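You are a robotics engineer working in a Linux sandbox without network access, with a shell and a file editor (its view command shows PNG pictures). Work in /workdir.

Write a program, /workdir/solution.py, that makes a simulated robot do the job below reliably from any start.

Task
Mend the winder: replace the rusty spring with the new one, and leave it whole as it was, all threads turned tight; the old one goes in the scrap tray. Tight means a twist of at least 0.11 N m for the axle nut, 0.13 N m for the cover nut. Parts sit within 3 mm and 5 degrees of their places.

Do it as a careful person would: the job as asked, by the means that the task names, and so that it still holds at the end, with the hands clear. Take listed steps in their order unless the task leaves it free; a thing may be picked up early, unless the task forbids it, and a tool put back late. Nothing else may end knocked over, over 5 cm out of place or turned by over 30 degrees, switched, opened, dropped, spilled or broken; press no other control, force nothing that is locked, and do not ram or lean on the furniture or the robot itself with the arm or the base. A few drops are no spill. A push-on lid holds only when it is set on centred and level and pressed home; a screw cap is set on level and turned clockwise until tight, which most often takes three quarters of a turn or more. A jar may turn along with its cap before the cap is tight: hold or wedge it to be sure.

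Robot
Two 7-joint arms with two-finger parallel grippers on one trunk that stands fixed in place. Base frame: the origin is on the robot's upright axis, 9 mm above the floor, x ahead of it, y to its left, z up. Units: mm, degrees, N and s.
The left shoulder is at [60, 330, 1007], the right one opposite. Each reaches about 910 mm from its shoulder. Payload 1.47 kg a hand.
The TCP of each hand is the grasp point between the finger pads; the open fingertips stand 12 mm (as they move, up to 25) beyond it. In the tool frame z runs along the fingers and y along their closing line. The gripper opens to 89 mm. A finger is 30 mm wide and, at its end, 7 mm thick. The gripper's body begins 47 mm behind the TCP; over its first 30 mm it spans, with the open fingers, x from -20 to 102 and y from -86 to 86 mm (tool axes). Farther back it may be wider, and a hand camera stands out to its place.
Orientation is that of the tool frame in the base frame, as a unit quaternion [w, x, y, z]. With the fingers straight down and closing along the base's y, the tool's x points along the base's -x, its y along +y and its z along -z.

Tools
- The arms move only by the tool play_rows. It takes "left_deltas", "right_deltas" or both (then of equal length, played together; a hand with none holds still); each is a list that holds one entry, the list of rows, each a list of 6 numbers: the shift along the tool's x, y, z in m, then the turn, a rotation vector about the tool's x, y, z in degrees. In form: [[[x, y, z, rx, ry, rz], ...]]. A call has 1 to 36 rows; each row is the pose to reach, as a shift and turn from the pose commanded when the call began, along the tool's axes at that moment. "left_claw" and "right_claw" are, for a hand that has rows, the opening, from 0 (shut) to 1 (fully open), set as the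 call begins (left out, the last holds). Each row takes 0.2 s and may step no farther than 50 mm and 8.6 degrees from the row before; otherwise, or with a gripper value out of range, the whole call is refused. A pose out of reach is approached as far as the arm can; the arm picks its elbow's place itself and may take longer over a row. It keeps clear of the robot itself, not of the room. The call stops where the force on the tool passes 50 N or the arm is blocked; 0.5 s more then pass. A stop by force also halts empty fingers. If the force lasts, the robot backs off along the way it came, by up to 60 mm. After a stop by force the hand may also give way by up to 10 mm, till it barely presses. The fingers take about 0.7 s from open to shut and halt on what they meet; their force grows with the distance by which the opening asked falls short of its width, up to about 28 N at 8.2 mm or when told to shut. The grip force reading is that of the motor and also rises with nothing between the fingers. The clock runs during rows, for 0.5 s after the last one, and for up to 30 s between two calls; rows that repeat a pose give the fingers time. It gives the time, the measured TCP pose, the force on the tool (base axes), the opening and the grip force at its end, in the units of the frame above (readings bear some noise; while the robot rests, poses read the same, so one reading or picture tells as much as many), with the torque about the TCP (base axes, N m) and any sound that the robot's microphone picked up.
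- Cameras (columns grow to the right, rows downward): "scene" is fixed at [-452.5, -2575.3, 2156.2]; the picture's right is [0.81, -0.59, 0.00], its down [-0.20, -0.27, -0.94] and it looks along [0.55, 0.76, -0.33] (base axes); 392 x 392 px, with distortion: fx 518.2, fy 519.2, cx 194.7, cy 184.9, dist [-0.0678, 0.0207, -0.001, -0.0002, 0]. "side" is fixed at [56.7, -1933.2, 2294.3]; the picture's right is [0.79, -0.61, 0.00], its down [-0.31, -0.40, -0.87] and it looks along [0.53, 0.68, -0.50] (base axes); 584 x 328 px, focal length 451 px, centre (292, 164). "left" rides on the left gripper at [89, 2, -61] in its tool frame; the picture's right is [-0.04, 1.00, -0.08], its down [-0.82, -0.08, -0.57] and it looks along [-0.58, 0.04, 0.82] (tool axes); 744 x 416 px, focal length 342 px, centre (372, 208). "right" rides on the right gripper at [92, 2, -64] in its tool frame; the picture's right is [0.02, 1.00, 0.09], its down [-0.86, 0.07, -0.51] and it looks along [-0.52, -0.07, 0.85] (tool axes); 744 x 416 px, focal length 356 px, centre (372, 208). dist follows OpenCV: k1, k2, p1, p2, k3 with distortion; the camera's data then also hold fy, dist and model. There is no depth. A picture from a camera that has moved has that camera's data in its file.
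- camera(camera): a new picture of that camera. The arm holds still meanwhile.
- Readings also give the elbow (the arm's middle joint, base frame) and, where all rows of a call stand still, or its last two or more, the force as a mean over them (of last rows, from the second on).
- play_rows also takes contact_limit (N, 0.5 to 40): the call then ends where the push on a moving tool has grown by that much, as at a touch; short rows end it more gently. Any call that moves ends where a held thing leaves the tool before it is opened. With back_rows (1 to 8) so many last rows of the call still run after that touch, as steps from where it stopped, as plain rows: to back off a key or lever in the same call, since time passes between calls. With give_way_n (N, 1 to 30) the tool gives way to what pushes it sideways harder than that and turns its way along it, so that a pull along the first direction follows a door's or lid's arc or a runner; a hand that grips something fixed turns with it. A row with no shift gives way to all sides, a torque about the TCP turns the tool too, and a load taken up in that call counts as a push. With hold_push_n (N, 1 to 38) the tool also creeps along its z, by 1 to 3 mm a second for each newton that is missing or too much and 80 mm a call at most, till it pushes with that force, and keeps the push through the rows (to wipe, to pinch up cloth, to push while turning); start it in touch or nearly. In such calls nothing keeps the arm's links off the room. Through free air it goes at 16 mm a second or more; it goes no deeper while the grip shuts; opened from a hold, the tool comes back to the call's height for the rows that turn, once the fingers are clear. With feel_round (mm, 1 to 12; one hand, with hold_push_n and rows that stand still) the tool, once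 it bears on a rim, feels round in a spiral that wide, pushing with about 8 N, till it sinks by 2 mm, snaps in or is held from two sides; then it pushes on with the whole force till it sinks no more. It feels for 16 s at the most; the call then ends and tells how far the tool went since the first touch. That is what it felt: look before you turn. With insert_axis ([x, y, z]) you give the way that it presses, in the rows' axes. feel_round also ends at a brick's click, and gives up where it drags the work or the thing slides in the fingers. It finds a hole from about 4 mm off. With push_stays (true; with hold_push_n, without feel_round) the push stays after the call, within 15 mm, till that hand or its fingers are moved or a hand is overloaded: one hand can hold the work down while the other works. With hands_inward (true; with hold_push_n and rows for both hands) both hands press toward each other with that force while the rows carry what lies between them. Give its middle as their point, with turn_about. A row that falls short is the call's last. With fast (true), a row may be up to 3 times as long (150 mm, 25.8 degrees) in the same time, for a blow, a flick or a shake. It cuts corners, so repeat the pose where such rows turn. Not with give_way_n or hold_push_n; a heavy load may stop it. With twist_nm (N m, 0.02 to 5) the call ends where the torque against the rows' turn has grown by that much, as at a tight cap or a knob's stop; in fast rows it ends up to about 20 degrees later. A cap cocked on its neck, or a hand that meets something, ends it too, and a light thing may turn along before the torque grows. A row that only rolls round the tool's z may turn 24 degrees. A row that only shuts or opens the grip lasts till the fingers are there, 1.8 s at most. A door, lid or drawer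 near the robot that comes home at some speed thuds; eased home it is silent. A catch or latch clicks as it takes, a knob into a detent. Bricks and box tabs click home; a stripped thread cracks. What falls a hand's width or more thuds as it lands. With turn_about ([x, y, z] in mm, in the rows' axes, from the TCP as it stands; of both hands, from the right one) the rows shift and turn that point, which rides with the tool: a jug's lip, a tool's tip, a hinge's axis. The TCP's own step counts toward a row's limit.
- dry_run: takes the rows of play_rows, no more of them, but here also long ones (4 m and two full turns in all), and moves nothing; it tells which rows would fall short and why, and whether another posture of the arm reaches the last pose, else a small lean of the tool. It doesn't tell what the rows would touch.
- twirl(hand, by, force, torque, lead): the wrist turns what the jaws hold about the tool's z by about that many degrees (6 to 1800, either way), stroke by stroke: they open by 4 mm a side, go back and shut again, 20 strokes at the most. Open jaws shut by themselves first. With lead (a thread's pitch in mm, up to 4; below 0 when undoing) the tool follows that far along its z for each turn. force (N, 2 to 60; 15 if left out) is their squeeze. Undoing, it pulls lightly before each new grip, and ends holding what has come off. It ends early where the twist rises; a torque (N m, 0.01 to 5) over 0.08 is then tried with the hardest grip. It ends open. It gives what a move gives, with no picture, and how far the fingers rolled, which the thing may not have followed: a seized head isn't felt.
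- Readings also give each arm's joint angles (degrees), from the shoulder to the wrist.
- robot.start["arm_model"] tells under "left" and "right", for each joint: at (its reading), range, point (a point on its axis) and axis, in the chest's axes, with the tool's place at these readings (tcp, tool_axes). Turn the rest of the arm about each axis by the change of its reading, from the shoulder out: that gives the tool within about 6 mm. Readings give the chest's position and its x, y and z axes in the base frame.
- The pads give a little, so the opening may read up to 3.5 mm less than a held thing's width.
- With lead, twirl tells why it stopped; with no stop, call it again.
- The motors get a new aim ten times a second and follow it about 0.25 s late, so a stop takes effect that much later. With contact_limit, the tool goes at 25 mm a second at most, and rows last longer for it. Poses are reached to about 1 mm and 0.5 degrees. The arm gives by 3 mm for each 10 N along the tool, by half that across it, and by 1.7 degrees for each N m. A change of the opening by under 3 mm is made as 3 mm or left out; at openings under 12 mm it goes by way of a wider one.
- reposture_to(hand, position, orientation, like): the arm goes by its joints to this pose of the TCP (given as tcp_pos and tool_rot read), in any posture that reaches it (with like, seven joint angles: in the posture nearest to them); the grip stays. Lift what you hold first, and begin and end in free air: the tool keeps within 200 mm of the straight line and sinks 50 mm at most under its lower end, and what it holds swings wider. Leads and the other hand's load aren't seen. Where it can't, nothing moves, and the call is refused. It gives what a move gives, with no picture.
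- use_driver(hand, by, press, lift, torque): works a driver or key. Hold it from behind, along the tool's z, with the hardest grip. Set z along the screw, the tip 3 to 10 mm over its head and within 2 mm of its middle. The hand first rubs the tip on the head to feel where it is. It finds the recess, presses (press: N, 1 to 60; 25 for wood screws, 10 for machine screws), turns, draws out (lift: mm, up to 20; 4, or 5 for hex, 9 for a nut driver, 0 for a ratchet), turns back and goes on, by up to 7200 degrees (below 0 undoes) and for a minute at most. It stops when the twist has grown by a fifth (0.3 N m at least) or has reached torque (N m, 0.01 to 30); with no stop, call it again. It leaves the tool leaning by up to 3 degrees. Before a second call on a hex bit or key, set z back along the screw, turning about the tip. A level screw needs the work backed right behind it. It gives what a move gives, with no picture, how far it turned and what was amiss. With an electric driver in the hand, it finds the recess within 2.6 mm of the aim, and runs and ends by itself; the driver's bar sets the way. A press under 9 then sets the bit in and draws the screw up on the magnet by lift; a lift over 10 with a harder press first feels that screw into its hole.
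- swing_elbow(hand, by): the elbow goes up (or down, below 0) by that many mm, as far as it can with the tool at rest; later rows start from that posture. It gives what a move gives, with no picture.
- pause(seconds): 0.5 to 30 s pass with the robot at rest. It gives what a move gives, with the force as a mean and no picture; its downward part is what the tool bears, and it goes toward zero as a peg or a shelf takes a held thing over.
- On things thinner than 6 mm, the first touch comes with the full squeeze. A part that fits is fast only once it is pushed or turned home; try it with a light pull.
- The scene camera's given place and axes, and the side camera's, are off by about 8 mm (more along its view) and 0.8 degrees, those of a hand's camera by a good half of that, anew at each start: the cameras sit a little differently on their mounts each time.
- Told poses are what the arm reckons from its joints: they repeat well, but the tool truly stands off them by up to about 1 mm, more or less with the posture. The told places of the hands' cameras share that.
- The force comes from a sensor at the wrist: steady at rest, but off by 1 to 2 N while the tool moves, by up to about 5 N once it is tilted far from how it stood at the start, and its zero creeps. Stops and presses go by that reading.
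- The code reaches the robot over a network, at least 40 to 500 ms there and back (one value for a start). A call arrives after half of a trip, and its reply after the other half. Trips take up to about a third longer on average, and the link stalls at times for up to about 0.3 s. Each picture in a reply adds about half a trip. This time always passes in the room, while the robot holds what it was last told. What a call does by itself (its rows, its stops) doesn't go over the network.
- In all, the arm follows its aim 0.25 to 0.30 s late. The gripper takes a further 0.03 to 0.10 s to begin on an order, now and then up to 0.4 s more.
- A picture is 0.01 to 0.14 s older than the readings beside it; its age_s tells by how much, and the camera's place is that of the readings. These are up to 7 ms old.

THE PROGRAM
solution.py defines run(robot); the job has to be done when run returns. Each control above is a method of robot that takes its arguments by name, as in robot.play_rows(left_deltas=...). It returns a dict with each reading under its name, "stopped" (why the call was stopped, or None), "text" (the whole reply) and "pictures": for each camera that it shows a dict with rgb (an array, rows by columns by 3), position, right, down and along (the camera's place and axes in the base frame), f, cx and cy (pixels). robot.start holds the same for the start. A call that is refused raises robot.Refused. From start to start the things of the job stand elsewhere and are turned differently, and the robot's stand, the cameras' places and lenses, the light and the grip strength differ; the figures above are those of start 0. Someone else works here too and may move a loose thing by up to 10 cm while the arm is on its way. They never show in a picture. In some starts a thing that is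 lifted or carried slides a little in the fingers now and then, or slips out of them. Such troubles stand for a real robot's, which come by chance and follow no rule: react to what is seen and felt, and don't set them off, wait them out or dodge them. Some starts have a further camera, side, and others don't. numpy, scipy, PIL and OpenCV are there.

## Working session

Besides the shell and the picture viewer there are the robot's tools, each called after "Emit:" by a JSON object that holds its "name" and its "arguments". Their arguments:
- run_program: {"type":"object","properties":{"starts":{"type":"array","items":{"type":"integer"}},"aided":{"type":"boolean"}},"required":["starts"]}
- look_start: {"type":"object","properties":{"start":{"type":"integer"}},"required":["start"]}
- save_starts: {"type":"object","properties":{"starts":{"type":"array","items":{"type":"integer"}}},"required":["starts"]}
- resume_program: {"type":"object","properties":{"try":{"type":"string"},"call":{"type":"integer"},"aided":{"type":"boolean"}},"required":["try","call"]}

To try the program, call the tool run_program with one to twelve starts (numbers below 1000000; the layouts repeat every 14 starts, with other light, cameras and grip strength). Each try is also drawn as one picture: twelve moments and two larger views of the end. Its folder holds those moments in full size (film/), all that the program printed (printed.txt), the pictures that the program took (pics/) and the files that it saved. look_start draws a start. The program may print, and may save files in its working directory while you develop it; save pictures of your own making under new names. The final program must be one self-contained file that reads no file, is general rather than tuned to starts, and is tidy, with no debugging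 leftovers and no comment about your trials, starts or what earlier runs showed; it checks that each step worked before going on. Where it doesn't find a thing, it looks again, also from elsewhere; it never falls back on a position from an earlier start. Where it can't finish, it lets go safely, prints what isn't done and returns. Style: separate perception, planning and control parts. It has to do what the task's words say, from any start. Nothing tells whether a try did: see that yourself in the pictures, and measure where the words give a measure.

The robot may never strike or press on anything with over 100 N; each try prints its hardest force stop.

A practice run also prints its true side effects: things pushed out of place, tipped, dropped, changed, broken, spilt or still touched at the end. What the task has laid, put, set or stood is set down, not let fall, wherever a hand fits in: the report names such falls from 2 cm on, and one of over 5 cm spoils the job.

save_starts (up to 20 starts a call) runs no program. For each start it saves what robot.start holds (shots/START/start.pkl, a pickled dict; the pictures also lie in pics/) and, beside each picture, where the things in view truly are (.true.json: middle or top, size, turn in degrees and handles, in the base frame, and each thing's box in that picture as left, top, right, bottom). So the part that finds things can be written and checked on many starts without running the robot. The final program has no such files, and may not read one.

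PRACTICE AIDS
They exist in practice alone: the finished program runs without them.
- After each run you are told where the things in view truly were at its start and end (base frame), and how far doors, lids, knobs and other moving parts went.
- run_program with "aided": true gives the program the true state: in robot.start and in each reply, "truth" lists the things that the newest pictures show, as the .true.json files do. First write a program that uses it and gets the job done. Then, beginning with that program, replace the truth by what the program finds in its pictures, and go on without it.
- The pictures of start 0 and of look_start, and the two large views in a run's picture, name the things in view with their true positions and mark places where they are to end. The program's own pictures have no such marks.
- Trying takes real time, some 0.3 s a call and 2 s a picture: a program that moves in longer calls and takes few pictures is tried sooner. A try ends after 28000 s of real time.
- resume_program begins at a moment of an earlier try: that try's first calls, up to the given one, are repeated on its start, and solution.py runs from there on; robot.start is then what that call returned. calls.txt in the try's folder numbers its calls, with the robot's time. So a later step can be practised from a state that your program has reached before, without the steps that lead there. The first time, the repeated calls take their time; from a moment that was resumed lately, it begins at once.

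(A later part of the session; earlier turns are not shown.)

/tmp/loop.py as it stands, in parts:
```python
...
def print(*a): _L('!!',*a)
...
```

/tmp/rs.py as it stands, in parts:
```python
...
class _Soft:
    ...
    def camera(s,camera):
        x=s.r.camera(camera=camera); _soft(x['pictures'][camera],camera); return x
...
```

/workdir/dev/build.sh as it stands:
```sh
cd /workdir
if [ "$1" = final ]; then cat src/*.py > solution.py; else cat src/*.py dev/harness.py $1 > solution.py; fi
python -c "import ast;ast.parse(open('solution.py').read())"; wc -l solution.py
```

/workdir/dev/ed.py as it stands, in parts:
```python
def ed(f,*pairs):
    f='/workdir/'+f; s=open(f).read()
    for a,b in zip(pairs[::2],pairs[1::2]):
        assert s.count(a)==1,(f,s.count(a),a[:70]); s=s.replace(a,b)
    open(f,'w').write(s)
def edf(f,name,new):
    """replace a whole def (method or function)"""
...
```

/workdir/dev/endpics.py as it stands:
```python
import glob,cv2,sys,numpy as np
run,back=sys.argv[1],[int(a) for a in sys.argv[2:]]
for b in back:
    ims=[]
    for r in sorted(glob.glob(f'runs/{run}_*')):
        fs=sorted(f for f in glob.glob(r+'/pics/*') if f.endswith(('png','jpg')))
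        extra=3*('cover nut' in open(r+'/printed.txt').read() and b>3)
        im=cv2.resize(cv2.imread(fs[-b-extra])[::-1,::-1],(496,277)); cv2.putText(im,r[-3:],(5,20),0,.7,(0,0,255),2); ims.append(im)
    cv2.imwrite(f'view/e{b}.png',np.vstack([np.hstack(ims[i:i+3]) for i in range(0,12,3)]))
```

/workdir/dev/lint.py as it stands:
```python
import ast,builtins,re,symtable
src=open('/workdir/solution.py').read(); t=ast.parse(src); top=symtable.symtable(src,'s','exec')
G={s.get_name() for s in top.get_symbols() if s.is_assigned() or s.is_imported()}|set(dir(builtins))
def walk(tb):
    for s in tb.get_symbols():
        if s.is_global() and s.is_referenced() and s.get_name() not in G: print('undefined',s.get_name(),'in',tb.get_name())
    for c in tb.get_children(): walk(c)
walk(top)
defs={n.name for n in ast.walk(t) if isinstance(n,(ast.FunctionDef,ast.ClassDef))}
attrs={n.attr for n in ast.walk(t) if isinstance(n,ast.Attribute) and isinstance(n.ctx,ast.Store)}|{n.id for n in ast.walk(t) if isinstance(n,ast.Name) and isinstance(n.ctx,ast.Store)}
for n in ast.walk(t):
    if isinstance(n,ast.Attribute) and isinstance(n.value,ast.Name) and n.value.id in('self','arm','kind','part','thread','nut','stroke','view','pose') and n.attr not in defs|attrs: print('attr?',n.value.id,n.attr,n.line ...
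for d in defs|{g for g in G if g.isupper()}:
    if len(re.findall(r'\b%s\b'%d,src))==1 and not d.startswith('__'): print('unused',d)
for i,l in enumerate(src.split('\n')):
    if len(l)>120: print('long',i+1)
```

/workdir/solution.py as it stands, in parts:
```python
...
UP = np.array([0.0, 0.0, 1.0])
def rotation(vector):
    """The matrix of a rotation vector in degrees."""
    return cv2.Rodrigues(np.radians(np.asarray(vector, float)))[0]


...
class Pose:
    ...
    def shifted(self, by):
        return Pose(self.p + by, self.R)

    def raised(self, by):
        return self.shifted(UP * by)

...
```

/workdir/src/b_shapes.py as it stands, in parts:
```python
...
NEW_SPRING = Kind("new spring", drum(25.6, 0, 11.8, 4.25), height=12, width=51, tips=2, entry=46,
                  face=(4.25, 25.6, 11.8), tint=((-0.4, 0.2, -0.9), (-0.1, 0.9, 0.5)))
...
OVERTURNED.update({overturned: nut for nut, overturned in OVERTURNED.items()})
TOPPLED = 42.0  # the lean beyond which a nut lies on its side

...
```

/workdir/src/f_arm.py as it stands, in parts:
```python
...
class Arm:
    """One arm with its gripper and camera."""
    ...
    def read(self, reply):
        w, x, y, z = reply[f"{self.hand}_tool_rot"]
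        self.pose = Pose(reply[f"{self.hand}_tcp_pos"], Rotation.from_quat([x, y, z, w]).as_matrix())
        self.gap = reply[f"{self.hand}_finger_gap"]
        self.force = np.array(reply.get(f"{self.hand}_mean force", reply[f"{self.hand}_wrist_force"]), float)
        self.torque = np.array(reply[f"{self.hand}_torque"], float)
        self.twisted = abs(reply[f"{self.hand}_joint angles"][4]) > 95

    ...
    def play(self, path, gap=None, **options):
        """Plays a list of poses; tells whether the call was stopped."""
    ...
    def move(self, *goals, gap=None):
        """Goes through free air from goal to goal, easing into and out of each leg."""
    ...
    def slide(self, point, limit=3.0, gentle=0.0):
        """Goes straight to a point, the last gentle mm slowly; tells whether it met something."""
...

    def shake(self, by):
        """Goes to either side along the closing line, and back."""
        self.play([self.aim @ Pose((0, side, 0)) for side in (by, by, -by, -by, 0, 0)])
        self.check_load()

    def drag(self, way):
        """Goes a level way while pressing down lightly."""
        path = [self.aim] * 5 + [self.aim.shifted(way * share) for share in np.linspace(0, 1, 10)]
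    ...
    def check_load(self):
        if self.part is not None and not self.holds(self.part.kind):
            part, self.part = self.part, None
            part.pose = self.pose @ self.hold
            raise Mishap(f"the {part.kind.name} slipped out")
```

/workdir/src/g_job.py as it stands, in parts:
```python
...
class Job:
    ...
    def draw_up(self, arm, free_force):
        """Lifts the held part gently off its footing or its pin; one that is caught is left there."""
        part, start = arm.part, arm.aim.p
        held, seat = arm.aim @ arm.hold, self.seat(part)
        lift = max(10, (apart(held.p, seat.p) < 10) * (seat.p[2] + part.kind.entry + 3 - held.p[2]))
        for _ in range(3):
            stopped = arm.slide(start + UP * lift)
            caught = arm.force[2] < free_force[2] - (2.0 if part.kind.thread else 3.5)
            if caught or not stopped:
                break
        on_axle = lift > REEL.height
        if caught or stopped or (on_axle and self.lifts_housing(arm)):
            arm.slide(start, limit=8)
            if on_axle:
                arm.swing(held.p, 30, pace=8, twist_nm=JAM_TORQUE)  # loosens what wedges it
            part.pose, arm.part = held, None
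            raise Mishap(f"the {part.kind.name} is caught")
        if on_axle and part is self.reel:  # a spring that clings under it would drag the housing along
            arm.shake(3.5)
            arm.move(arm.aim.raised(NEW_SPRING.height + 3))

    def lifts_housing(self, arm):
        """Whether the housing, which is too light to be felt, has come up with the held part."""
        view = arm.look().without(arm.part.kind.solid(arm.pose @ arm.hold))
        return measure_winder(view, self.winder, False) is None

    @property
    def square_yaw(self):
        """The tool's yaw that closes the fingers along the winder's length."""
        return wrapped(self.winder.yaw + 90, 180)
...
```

View /workdir/view/e2.png

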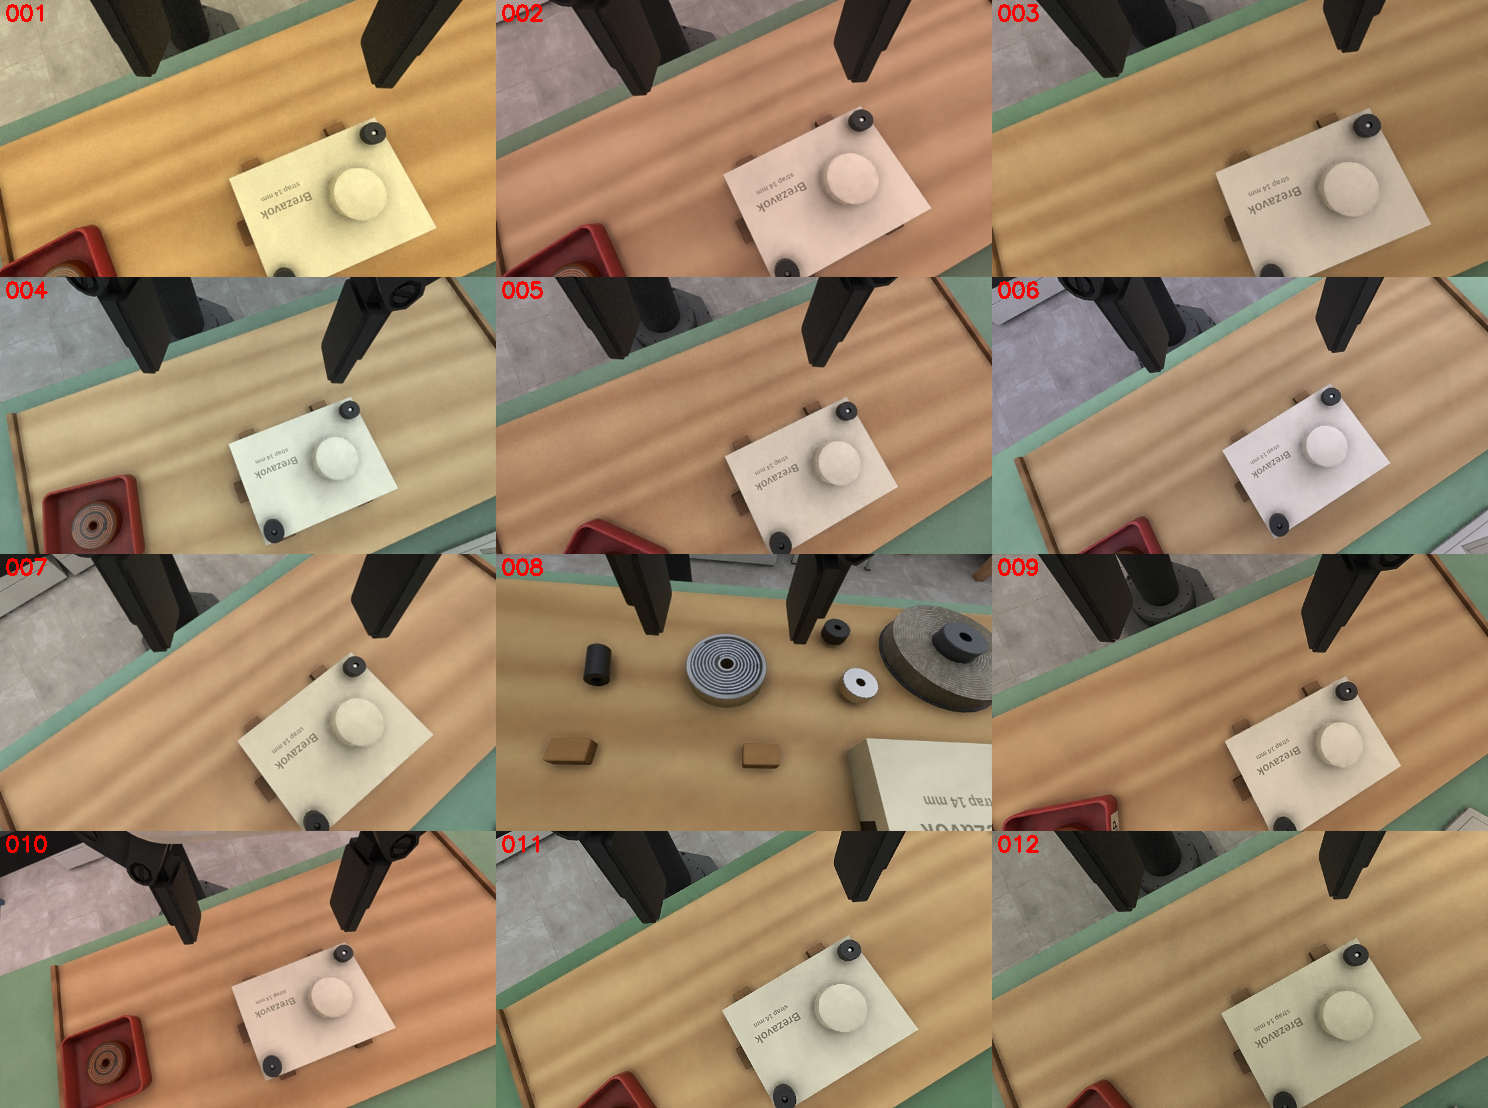

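```bash
cd /workdir && python - <<'E'
import sys; sys.path.insert(0,'dev')
from ed import *
ed('src/g_job.py',
'''        if on_axle and part is self.reel:  # a spring that clings under it would drag the housing along
            arm.shake(3.5)
            arm.move(arm.aim.raised(NEW_SPRING.height + 3))
''','''        if on_axle and part is self.reel:
            self.shed_spring(arm, free_force)

    @staticmethod
    def shed_spring(arm, free_force):
        """Strips a spring that clings under the lifted reel off on the axle, lest it drag the housing along."""
        for by in (3, 4, 5):
            arm.shake(by)
            if arm.force[2] > free_force[2] - REEL_WEIGHT - 0.6:
                break
        arm.move(arm.aim.raised(NEW_SPRING.height + 3))
''')
edf('src/f_arm.py','shake','''
    def shake(self, by):
        """Goes so far to each side in turn, and back."""
        sides = [self.aim.shifted(rotation(UP * bearing) @ (by, 0, 0)) for bearing in (90, 270, 0, 180)]
        self.play([pose for pose in [*sides, self.aim, self.aim] for _ in range(2)])
        self.check_load()
''')
ed('src/b_shapes.py','''TOPPLED = 42.0''','''REEL_WEIGHT = 1.0
TOPPLED = 42.0''')
E
cat > /tmp/x1.py <<'E'

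def show(robot):
    seen={}
    for c in ('left','side'):
        for t in robot.camera(camera=c)['truth']:
            if t['name'] in ('strap reel','winder housing','rusty spring'): seen[t['name']]=(t['centre'],t['yaw'],t['tilt'])
    print(seen)
def run(robot):
    a=Arm.__new__(Arm); a.robot,a.hand,a.part=robot,'left',None; a.read(robot.start); a.aim=a.pose
    s=a.slide(a.aim.p+UP*37+np.random.default_rng().uniform(-.3,.3,3)); print(s,a.force,a.pose.p)
    for by in (3,4,5): a.shake(by); print(a.force)
    a.move(a.aim.raised(15)); print(a.force); show(robot)
E
cat src/*.py /tmp/x1.py > solution.py
```

```text
(no output)
```

Emit:
{"name": "resume_program", "arguments": {"try": "060_start7008", "call": 164, "aided": true}}

```text
start 7008: the program ran to its end; ended at 344 s after 7 calls; force stops 0; side effects: winder reel is still touched; picture: runs/069_start7008/film.png
truly, at the start (base frame, mm): new spring middle [766.0, 13.0, 748.0], turned 176.0 degrees; winder cover middle [736.0, 135.0, 780.0], turned -94.0 degrees; cover nut middle [699.0, 199.0, 788.0], turned -58.0 degrees; winder scrap top [685.0, -117.0, 746.0], turned 164.0 degrees; winder work board middle [696.0, 137.0, 739.0], turned -94.0 degrees; winder housing middle [736.0, 135.0, 767.0], turned -94.0 degrees; scrap tray middle [685.0, -117.0, 754.0], turned 164.0 degrees
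truly, at the end (base frame, mm): new spring middle [766.0, 13.0, 748.0], turned 176.0 degrees; strap reel middle [737.0, 157.0, 823.0], turned -93.0 degrees; guide roller middle [702.0, 87.0, 758.0], turned -94.0 degrees; guide roller middle [734.0, 85.0, 758.0], turned -94.0 degrees; winder cover middle [737.0, 312.0, 764.0], turned -95.0 degrees; axle nut middle [635.0, 259.0, 748.0], turned -126.0 degrees; cover nut middle [587.0, 256.0, 748.0], turned 94.0 degrees; cover nut middle [685.0, 22.0, 748.0], turned 140.0 degrees; rusty spring middle [737.0, 157.0, 752.0], turned -107.0 degrees; winder scrap top [685.0, -117.0, 746.0], turned 164.0 degrees; winder housing middle [736.0, 135.0, 767.0], turned -94.0 degrees; winder work board middle [696.0, 137.0, 739.0], turned -94.0 degrees; shutter winder leaflet middle [1012.0, 38.0, 860.0], turned -100.0 degrees; scrap tray middle [685.0, -117.0, 754.0], turned 164.0 degrees
False [ 0.1  0.1 -2.1] [737.9 155.3 837.4]
[ 0.1  -0.03 -0.94]
[ 0.32  0.15 -0.76]
[ 0.24  0.04 -0.88]
[ 0.1  0.  -1.1]
{'strap reel': ([737.0, 157.0, 823.0], -93.0, 0), 'rusty spring': ([737.0, 157.0, 752.0], -107.0, 0), 'winder housing': ([736.0, 135.0, 767.0], -94.0, 0)}
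```

Emit:
{"name": "resume_program", "arguments": {"try": "060_start7008", "call": 164, "aided": true}}

```text
start 7008: the program ran to its end; ended at 345 s after 7 calls; force stops 0; side effects: winder reel is still touched; picture: runs/070_start7008/film.png
truly, at the start (base frame, mm): new spring middle [766.0, 13.0, 748.0], turned 176.0 degrees; winder cover middle [736.0, 135.0, 780.0], turned -94.0 degrees; cover nut middle [699.0, 199.0, 788.0], turned -58.0 degrees; winder scrap top [685.0, -117.0, 746.0], turned 164.0 degrees; winder work board middle [696.0, 137.0, 739.0], turned -94.0 degrees; winder housing middle [736.0, 135.0, 767.0], turned -94.0 degrees; scrap tray middle [685.0, -117.0, 754.0], turned 164.0 degrees
truly, at the end (base frame, mm): new spring middle [766.0, 13.0, 748.0], turned 176.0 degrees; strap reel middle [737.0, 156.0, 824.0], turned -93.0 degrees; guide roller middle [702.0, 86.0, 758.0], turned -95.0 degrees; guide roller middle [734.0, 85.0, 758.0], turned -94.0 degrees; winder cover middle [737.0, 312.0, 764.0], turned -95.0 degrees; axle nut middle [635.0, 259.0, 748.0], turned -126.0 degrees; cover nut middle [587.0, 256.0, 748.0], turned 94.0 degrees; cover nut middle [685.0, 22.0, 748.0], turned 140.0 degrees; rusty spring middle [737.0, 156.0, 752.0], turned -94.0 degrees; winder scrap top [685.0, -117.0, 746.0], turned 164.0 degrees; winder housing middle [735.0, 134.0, 767.0], turned -94.0 degrees; winder work board middle [696.0, 137.0, 739.0], turned -94.0 degrees; shutter winder leaflet middle [1012.0, 38.0, 860.0], turned -100.0 degrees; scrap tray middle [685.0, -117.0, 754.0], turned 164.0 degrees
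False [ 0.1 -0.1 -2.2] [737.7 155.7 837.7]
[ 0.23  0.44 -1.18]
[ 0.2   0.11 -0.86]
[ 0.21  0.12 -0.89]
[ 0.1 -0.1 -1.1]
{'strap reel': ([737.0, 156.0, 824.0], -93.0, 0), 'rusty spring': ([737.0, 156.0, 752.0], -94.0, 0), 'winder housing': ([735.0, 134.0, 767.0], -94.0, 0)}
```

```bash
cd /workdir && sh dev/build.sh final && python dev/lint.py; md5sum solution.py; cp solution.py dev/solution_v5.py; cp -r src dev/src_v5
```

```text
2051 solution.py
63a711781f2a24f8456ce6018790b6fb  solution.py
```

Emit:
{"name": "run_program", "arguments": {"starts": [8001,8002,8003,8004,8005,8006,8007,8008,8009,8010,8011,8012]}}

```text
start 8001: the program ran to its end; ended at 1017 s after 517 calls; force stops 0; side effects: none; picture: runs/071_start8001/film.png
truly, at the start (base frame, mm): new spring middle [725.0, -87.0, 748.0], turned 164.0 degrees; winder cover middle [708.0, 65.0, 779.0], turned -83.0 degrees; cover nut middle [660.0, 122.0, 788.0], turned -34.0 degrees; cover nut middle [756.0, 9.0, 787.0], turned -83.0 degrees; winder scrap top [752.0, -179.0, 746.0], turned 12.0 degrees; winder work board middle [669.0, 61.0, 739.0], turned -83.0 degrees; scrap tray middle [752.0, -179.0, 754.0], turned 12.0 degrees; winder housing middle [708.0, 65.0, 767.0], turned -83.0 degrees
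truly, at the end (base frame, mm): new spring middle [706.0, 88.0, 752.0], turned 162.0 degrees; winder cover middle [708.0, 66.0, 779.0], turned -84.0 degrees; cover nut middle [661.0, 123.0, 787.0], turned 87.0 degrees; cover nut middle [756.0, 9.0, 787.0], turned -136.0 degrees; rusty spring middle [752.0, -178.0, 752.0], turned -79.0 degrees; winder scrap top [752.0, -178.0, 746.0], turned 12.0 degrees; scrap tray middle [752.0, -178.0, 754.0], turned 12.0 degrees; winder housing middle [708.0, 66.0, 767.0], turned -84.0 degrees; winder work board middle [669.0, 61.0, 739.0], turned -83.0 degrees
The winder is mended and the rusty spring is in the scrap tray.

start 8002: the program ran to its end; ended at 957 s after 508 calls; force stops 0; side effects: none; picture: runs/071_start8002/film.png
truly, at the start (base frame, mm): new spring middle [766.0, 14.0, 748.0], turned 176.0 degrees; winder cover middle [736.0, 135.0, 780.0], turned -94.0 degrees; cover nut middle [699.0, 200.0, 788.0], turned -58.0 degrees; cover nut middle [773.0, 71.0, 788.0], turned -92.0 degrees; winder scrap top [685.0, -117.0, 746.0], turned 164.0 degrees; scrap tray middle [685.0, -117.0, 754.0], turned 164.0 degrees; winder work board middle [696.0, 138.0, 739.0], turned -94.0 degrees; winder housing middle [736.0, 135.0, 767.0], turned -94.0 degrees
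truly, at the end (base frame, mm): new spring middle [737.0, 157.0, 752.0], turned -157.0 degrees; winder cover middle [735.0, 135.0, 780.0], turned -94.0 degrees; cover nut middle [699.0, 199.0, 787.0], turned 73.0 degrees; cover nut middle [773.0, 70.0, 787.0], turned 137.0 degrees; rusty spring middle [686.0, -116.0, 752.0], turned -105.0 degrees; winder scrap top [685.0, -116.0, 746.0], turned 164.0 degrees; winder work board middle [696.0, 138.0, 739.0], turned -94.0 degrees; scrap tray middle [685.0, -116.0, 754.0], turned 164.0 degrees; winder housing middle [736.0, 135.0, 767.0], turned -94.0 degrees
The winder is mended and the rusty spring is in the scrap tray.

start 8003: the program ran to its end; ended at 957 s after 506 calls; force stops 0; side effects: none; picture: runs/071_start8003/film.png
truly, at the start (base frame, mm): new spring middle [624.0, 75.0, 752.0], turned -121.0 degrees; winder cover middle [745.0, 123.0, 784.0], turned -83.0 degrees; cover nut middle [697.0, 180.0, 792.0], turned 61.0 degrees; cover nut middle [793.0, 66.0, 791.0], turned 52.0 degrees; winder scrap top [744.0, -140.0, 750.0], turned 168.0 degrees; scrap tray middle [744.0, -140.0, 758.0], turned 168.0 degrees
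truly, at the end (base frame, mm): new spring middle [742.0, 146.0, 756.0], turned -71.0 degrees; winder cover middle [744.0, 124.0, 783.0], turned -84.0 degrees; cover nut middle [697.0, 180.0, 791.0], turned -179.0 degrees; rusty spring middle [743.0, -140.0, 756.0], turned -103.0 degrees; winder scrap top [744.0, -140.0, 750.0], turned 168.0 degrees; scrap tray middle [744.0, -140.0, 758.0], turned 168.0 degrees; winder work board middle [705.0, 118.0, 743.0], turned -83.0 degrees; winder housing middle [745.0, 123.0, 771.0], turned -84.0 degrees
The winder is mended and the rusty spring is in the scrap tray.

start 8004: the program ran to its end; ended at 838 s after 427 calls; force stops 0; side effects: none; picture: runs/071_start8004/film.png
truly, at the start (base frame, mm): new spring middle [792.0, -5.0, 742.0], turned -175.0 degrees; winder cover middle [728.0, 117.0, 773.0], turned -95.0 degrees; cover nut middle [692.0, 183.0, 781.0], turned 130.0 degrees; cover nut middle [764.0, 52.0, 782.0], turned 47.0 degrees; winder scrap top [678.0, -137.0, 740.0], turned -5.0 degrees; winder work board middle [688.0, 121.0, 733.0], turned -95.0 degrees; winder housing middle [728.0, 117.0, 761.0], turned -95.0 degrees
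truly, at the end (base frame, mm): new spring middle [713.0, 39.0, 746.0], turned 178.0 degrees; strap reel middle [713.0, 39.0, 765.0], turned -97.0 degrees; guide roller middle [676.0, -29.0, 752.0], turned -85.0 degrees; guide roller middle [708.0, -32.0, 752.0], turned -103.0 degrees; winder cover middle [629.0, 340.0, 763.0], turned -94.0 degrees; axle nut middle [713.0, 39.0, 784.0], turned 12.0 degrees; cover nut middle [585.0, 139.0, 742.0], turned -76.0 degrees; cover nut middle [585.0, -44.0, 742.0], turned -77.0 degrees; rusty spring middle [655.0, -235.0, 746.0], turned -95.0 degrees; winder scrap top [656.0, -235.0, 740.0], turned -6.0 degrees; scrap tray middle [656.0, -235.0, 748.0], turned -6.0 degrees; winder work board middle [671.0, 22.0, 733.0], turned -96.0 degrees; winder housing middle [711.0, 17.0, 761.0], turned -96.0 degrees
While trying to fit the cover: a move fell short.
While trying to fit the cover: the winder is not where it was.
While trying to fit the cover: the winder is not where it was.
While trying to fit the cover: the winder is not where it was.
While trying to fit the cover: the winder is not where it was.
While trying to fit the cover: the winder is not where it was.
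While trying to fit the cover: the winder is not where it was.
While trying to fit the cover: the winder is not where it was.
While trying to fit the cover: the winder is not where it was.
While trying to fit the cover: the winder is not where it was.
While trying to fit the cover: the winder is not where it was.
While trying to fit the cover: the winder is not where it was.
While trying to fit the cover: the winder is not where it was.
While trying to fit the cover: the winder is not where it was.
While trying to fit the cover: the winder is not where it was.
While trying to fit the cover: the winder is not where it was.
Stopping: could not fit the cover.
Not done: fit the cover; fit the cover nut; fit the cover nut; see that the rusty spring is still in the tray.

start 8005: the program ran to its end; ended at 1021 s after 513 calls; force stops 0; side effects: none; picture: runs/071_start8005/film.png
truly, at the start (base frame, mm): new spring middle [694.0, -20.0, 758.0], turned 87.0 degrees; winder cover middle [723.0, 113.0, 789.0], turned -88.0 degrees; cover nut middle [680.0, 173.0, 797.0], turned -88.0 degrees; cover nut middle [766.0, 53.0, 798.0], turned 100.0 degrees; winder scrap top [732.0, -128.0, 756.0], turned 104.0 degrees
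truly, at the end (base frame, mm): new spring middle [722.0, 135.0, 762.0], turned 86.0 degrees; winder cover middle [722.0, 112.0, 789.0], turned -88.0 degrees; cover nut middle [680.0, 173.0, 797.0], turned -44.0 degrees; cover nut middle [766.0, 52.0, 797.0], turned -78.0 degrees; rusty spring middle [733.0, -128.0, 762.0], turned -76.0 degrees; winder scrap top [732.0, -129.0, 756.0], turned 104.0 degrees; scrap tray middle [732.0, -129.0, 764.0], turned 104.0 degrees; winder work board middle [683.0, 111.0, 749.0], turned -88.0 degrees; winder housing middle [723.0, 113.0, 777.0], turned -88.0 degrees
While trying to fit the reel: the reel is not to be seen where it was.
The winder is mended and the rusty spring is in the scrap tray.

start 8006: the program ran to its end; ended at 1020 s after 519 calls; force stops 0; side effects: none; picture: runs/071_start8006/film.png
truly, at the start (base frame, mm): new spring middle [697.0, -51.0, 759.0], turned -119.0 degrees; winder cover middle [734.0, 114.0, 790.0], turned -87.0 degrees; cover nut middle [689.0, 173.0, 798.0], turned 9.0 degrees; cover nut middle [778.0, 54.0, 799.0], turned 3.0 degrees; winder scrap top [748.0, -139.0, 757.0], turned 19.0 degrees; winder work board middle [694.0, 112.0, 750.0], turned -87.0 degrees; winder housing middle [734.0, 114.0, 778.0], turned -87.0 degrees; scrap tray middle [748.0, -139.0, 765.0], turned 19.0 degrees
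truly, at the end (base frame, mm): new spring middle [733.0, 137.0, 763.0], turned -120.0 degrees; winder cover middle [733.0, 115.0, 790.0], turned -87.0 degrees; cover nut middle [690.0, 174.0, 798.0], turned 140.0 degrees; cover nut middle [778.0, 54.0, 798.0], turned -169.0 degrees; rusty spring middle [749.0, -139.0, 763.0], turned -70.0 degrees; winder scrap top [747.0, -139.0, 757.0], turned 19.0 degrees; scrap tray middle [747.0, -139.0, 765.0], turned 19.0 degrees; winder work board middle [694.0, 112.0, 750.0], turned -87.0 degrees; winder housing middle [734.0, 114.0, 778.0], turned -87.0 degrees
The winder is mended and the rusty spring is in the scrap tray.

start 8007: the program ran to its end; ended at 962 s after 509 calls; force stops 0; side effects: none; picture: runs/071_start8007/film.png
truly, at the start (base frame, mm): new spring middle [662.0, -58.0, 746.0], turned 169.0 degrees; winder cover middle [715.0, 73.0, 778.0], turned -93.0 degrees; cover nut middle [677.0, 137.0, 786.0], turned -109.0 degrees; cover nut middle [753.0, 9.0, 787.0], turned -128.0 degrees; winder scrap top [713.0, -182.0, 744.0], turned 50.0 degrees
truly, at the end (base frame, mm): new spring middle [716.0, 95.0, 750.0], turned 170.0 degrees; winder cover middle [715.0, 73.0, 778.0], turned -93.0 degrees; cover nut middle [678.0, 137.0, 785.0], turned 24.0 degrees; cover nut middle [753.0, 8.0, 785.0], turned 82.0 degrees; rusty spring middle [712.0, -182.0, 750.0], turned -40.0 degrees; winder scrap top [712.0, -182.0, 744.0], turned 50.0 degrees; scrap tray middle [712.0, -182.0, 752.0], turned 50.0 degrees; winder work board middle [675.0, 75.0, 737.0], turned -93.0 degrees; winder housing middle [715.0, 73.0, 765.0], turned -93.0 degrees
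While trying to lay the rusty spring in the scrap tray: the rusty spring is not to be seen where it was.
The winder is mended and the rusty spring is in the scrap tray.

start 8008: the program ran to its end; ended at 1027 s after 508 calls; force stops 0; side effects: none; picture: runs/071_start8008/film.png
truly, at the start (base frame, mm): new spring middle [815.0, -34.0, 742.0], turned -58.0 degrees; winder cover middle [734.0, 125.0, 773.0], turned -88.0 degrees; cover nut middle [691.0, 186.0, 781.0], turned -88.0 degrees; cover nut middle [776.0, 64.0, 781.0], turned 180.0 degrees; winder scrap top [733.0, -119.0, 740.0], turned 111.0 degrees; scrap tray middle [733.0, -119.0, 748.0], turned 111.0 degrees
truly, at the end (base frame, mm): new spring middle [733.0, 148.0, 746.0], turned -40.0 degrees; winder cover middle [733.0, 126.0, 773.0], turned -89.0 degrees; cover nut middle [776.0, 65.0, 781.0], turned 12.0 degrees; rusty spring middle [733.0, -119.0, 746.0], turned -68.0 degrees; winder scrap top [733.0, -119.0, 740.0], turned 111.0 degrees; winder work board middle [694.0, 124.0, 733.0], turned -88.0 degrees; winder housing middle [734.0, 126.0, 761.0], turned -89.0 degrees; scrap tray middle [733.0, -119.0, 748.0], turned 111.0 degrees
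The winder is mended and the rusty spring is in the scrap tray.

start 8009: the program ran to its end; ended at 1046 s after 517 calls; force stops 0; side effects: none; picture: runs/071_start8009/film.png
truly, at the start (base frame, mm): new spring middle [654.0, -68.0, 758.0], turned -44.0 degrees; winder cover middle [730.0, 93.0, 789.0], turned -88.0 degrees; cover nut middle [687.0, 154.0, 797.0], turned -88.0 degrees; cover nut middle [773.0, 33.0, 797.0], turned -88.0 degrees; winder scrap top [719.0, -175.0, 756.0], turned -83.0 degrees; winder work board middle [690.0, 92.0, 749.0], turned -88.0 degrees; winder housing middle [730.0, 93.0, 777.0], turned -88.0 degrees
truly, at the end (base frame, mm): new spring middle [729.0, 116.0, 762.0], turned -44.0 degrees; winder cover middle [729.0, 95.0, 789.0], turned -88.0 degrees; cover nut middle [687.0, 155.0, 797.0], turned -28.0 degrees; cover nut middle [773.0, 33.0, 797.0], turned -157.0 degrees; rusty spring middle [721.0, -174.0, 762.0], turned -83.0 degrees; winder scrap top [720.0, -175.0, 756.0], turned -83.0 degrees; scrap tray middle [720.0, -175.0, 764.0], turned -83.0 degrees; winder work board middle [690.0, 92.0, 749.0], turned -88.0 degrees; winder housing middle [730.0, 94.0, 777.0], turned -88.0 degrees
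The winder is mended and the rusty spring is in the scrap tray.

start 8010: the program ran to its end; ended at 1096 s after 509 calls; force stops 0; side effects: none; picture: runs/071_start8010/film.png
truly, at the start (base frame, mm): new spring middle [705.0, -38.0, 753.0], turned 76.0 degrees; winder cover middle [726.0, 116.0, 785.0], turned -89.0 degrees; cover nut middle [683.0, 177.0, 792.0], turned -89.0 degrees; cover nut middle [768.0, 55.0, 794.0], turned 174.0 degrees; winder scrap top [705.0, -140.0, 751.0], turned 7.0 degrees; scrap tray middle [705.0, -140.0, 759.0], turned 7.0 degrees; winder work board middle [685.0, 115.0, 744.0], turned -89.0 degrees; winder housing middle [726.0, 116.0, 773.0], turned -89.0 degrees
truly, at the end (base frame, mm): new spring middle [724.0, 139.0, 757.0], turned 75.0 degrees; winder cover middle [724.0, 118.0, 785.0], turned -89.0 degrees; cover nut middle [683.0, 178.0, 792.0], turned -42.0 degrees; cover nut middle [767.0, 56.0, 792.0], turned 11.0 degrees; rusty spring middle [706.0, -140.0, 757.0], turned -84.0 degrees; winder scrap top [705.0, -140.0, 751.0], turned 7.0 degrees; scrap tray middle [705.0, -140.0, 759.0], turned 7.0 degrees; winder work board middle [685.0, 116.0, 744.0], turned -89.0 degrees; winder housing middle [725.0, 117.0, 773.0], turned -89.0 degrees
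The winder is mended and the rusty spring is in the scrap tray.

start 8011: the program ran to its end; ended at 1083 s after 503 calls; force stops 0; side effects: none; picture: runs/071_start8011/film.png
truly, at the start (base frame, mm): new spring middle [640.0, 1.0, 759.0], turned 97.0 degrees; winder cover middle [736.0, 146.0, 791.0], turned -92.0 degrees; cover nut middle [697.0, 209.0, 799.0], turned 32.0 degrees; cover nut middle [774.0, 82.0, 799.0], turned 173.0 degrees; winder scrap top [819.0, -114.0, 757.0], turned 152.0 degrees; winder work board middle [696.0, 147.0, 750.0], turned -92.0 degrees; scrap tray middle [819.0, -114.0, 765.0], turned 152.0 degrees; winder housing middle [736.0, 145.0, 778.0], turned -92.0 degrees
truly, at the end (base frame, mm): new spring middle [736.0, 168.0, 763.0], turned 97.0 degrees; winder cover middle [735.0, 147.0, 790.0], turned -92.0 degrees; cover nut middle [774.0, 82.0, 798.0], turned 3.0 degrees; rusty spring middle [820.0, -111.0, 763.0], turned -124.0 degrees; winder scrap top [820.0, -113.0, 757.0], turned 152.0 degrees; winder work board middle [696.0, 147.0, 750.0], turned -92.0 degrees; winder housing middle [735.0, 146.0, 778.0], turned -92.0 degrees; scrap tray middle [820.0, -113.0, 765.0], turned 152.0 degrees
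While trying to lay the rusty spring in the scrap tray: the rusty spring slipped out.
The winder is mended and the rusty spring is in the scrap tray.

start 8012: the program ran to its end; ended at 1000 s after 495 calls; force stops 0; side effects: none; picture: runs/071_start8012/film.png
truly, at the start (base frame, mm): new spring middle [821.0, -20.0, 747.0], turned -89.0 degrees; winder cover middle [720.0, 97.0, 779.0], turned -90.0 degrees; cover nut middle [679.0, 159.0, 786.0], turned -90.0 degrees; cover nut middle [761.0, 35.0, 788.0], turned -132.0 degrees; winder scrap top [692.0, -150.0, 745.0], turned -98.0 degrees; scrap tray middle [692.0, -150.0, 753.0], turned -98.0 degrees; winder work board middle [680.0, 97.0, 738.0], turned -90.0 degrees; winder housing middle [720.0, 97.0, 766.0], turned -90.0 degrees
truly, at the end (base frame, mm): new spring middle [721.0, 118.0, 751.0], turned -109.0 degrees; winder cover middle [720.0, 97.0, 779.0], turned -90.0 degrees; cover nut middle [680.0, 159.0, 786.0], turned -54.0 degrees; cover nut middle [761.0, 34.0, 786.0], turned 115.0 degrees; rusty spring middle [694.0, -150.0, 751.0], turned -98.0 degrees; winder scrap top [693.0, -150.0, 745.0], turned -98.0 degrees; scrap tray middle [693.0, -150.0, 753.0], turned -98.0 degrees; winder work board middle [681.0, 97.0, 738.0], turned -90.0 degrees; winder housing middle [720.0, 96.0, 766.0], turned -90.0 degrees; shutter winder leaflet middle [968.0, 132.0, 859.0], turned -93.0 degrees
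The winder is mended and the rusty spring is in the scrap tray.
```

```bash
cd /workdir && md5sum solution.py dev/solution_v5.py && ls runs | tail -15 && cat runs/071_start8004/printed.txt | head -60 && wc -l runs/071_start8004/calls.txt && ls runs/071_start8004 && wc -l src/*.py
```

```text
63a711781f2a24f8456ce6018790b6fb  solution.py
63a711781f2a24f8456ce6018790b6fb  dev/solution_v5.py
068_start7008
069_start7008
070_start7008
071_start8001
071_start8002
071_start8003
071_start8004
071_start8005
071_start8006
071_start8007
071_start8008
071_start8009
071_start8010
071_start8011
071_start8012
While trying to fit the cover: a move fell short.
While trying to fit the cover: the winder is not where it was.
While trying to fit the cover: the winder is not where it was.
While trying to fit the cover: the winder is not where it was.
While trying to fit the cover: the winder is not where it was.
While trying to fit the cover: the winder is not where it was.
While trying to fit the cover: the winder is not where it was.
While trying to fit the cover: the winder is not where it was.
While trying to fit the cover: the winder is not where it was.
While trying to fit the cover: the winder is not where it was.
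While trying to fit the cover: the winder is not where it was.
While trying to fit the cover: the winder is not where it was.
While trying to fit the cover: the winder is not where it was.
While trying to fit the cover: the winder is not where it was.
While trying to fit the cover: the winder is not where it was.
While trying to fit the cover: the winder is not where it was.
Stopping: could not fit the cover.
Not done: fit the cover; fit the cover nut; fit the cover nut; see that the rusty spring is still in the tray.
427 runs/071_start8004/calls.txt
calls.txt
film
film.png
pics
printed.txt
solution.py
  111 src/a_base.py
  184 src/b_shapes.py
  197 src/c_view.py
  348 src/d_find.py
  293 src/e_plan.py
  162 src/f_arm.py
  756 src/g_job.py
 2051 total
```

```bash
cd /workdir && python dev/endpics.py 071 2; ls view | head -30; cat dev/pp.py; cat dev/peek.py
```

```text
a.png
b.png
e14.png
e2.png
m.png
# usage: pp.py run_start cols scale n,n,n (camera call ordinals, 1-based)
import sys,glob,cv2,numpy as np
r=sys.argv[1].replace('_','_start'); fs=[f for f in sorted(glob.glob(f'/workdir/runs/{r}/pics/*.png'),key=lambda f:int(f.split('/')[-1].split('_')[0])) if '/000_' not in f]
cols,s=int(sys.argv[2]),float(sys.argv[3]); ims=[]
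for n in sys.argv[4].split(','):
    im=cv2.resize(cv2.imread(fs[int(n)-1])[::-1,::-1],None,fx=s,fy=s,interpolation=cv2.INTER_AREA); cv2.putText(im,n,(3,16),0,.6,(0,255,255),2); ims.append(im)
while len(ims)%cols: ims.append(0*ims[0])
cv2.imwrite('/workdir/view/a.png',np.vstack([np.hstack(ims[i:i+cols]) for i in range(0,len(ims),cols)]))
import numpy as np
def run(robot):
    s=robot.start
    print('stopped',s.get('stopped'))
    print([l for l in s['text'].split('\n') if not l.startswith(('right_','chest','left_joint','left_elbow'))][:14])
    r=robot.camera(camera='left')
    for t in r['truth']:
        if t['name'] in ('strap reel','winder housing','rusty spring'): print(t['name'],t['centre'],t['yaw'],t['tilt'],t.get('foot_top_z'))
```

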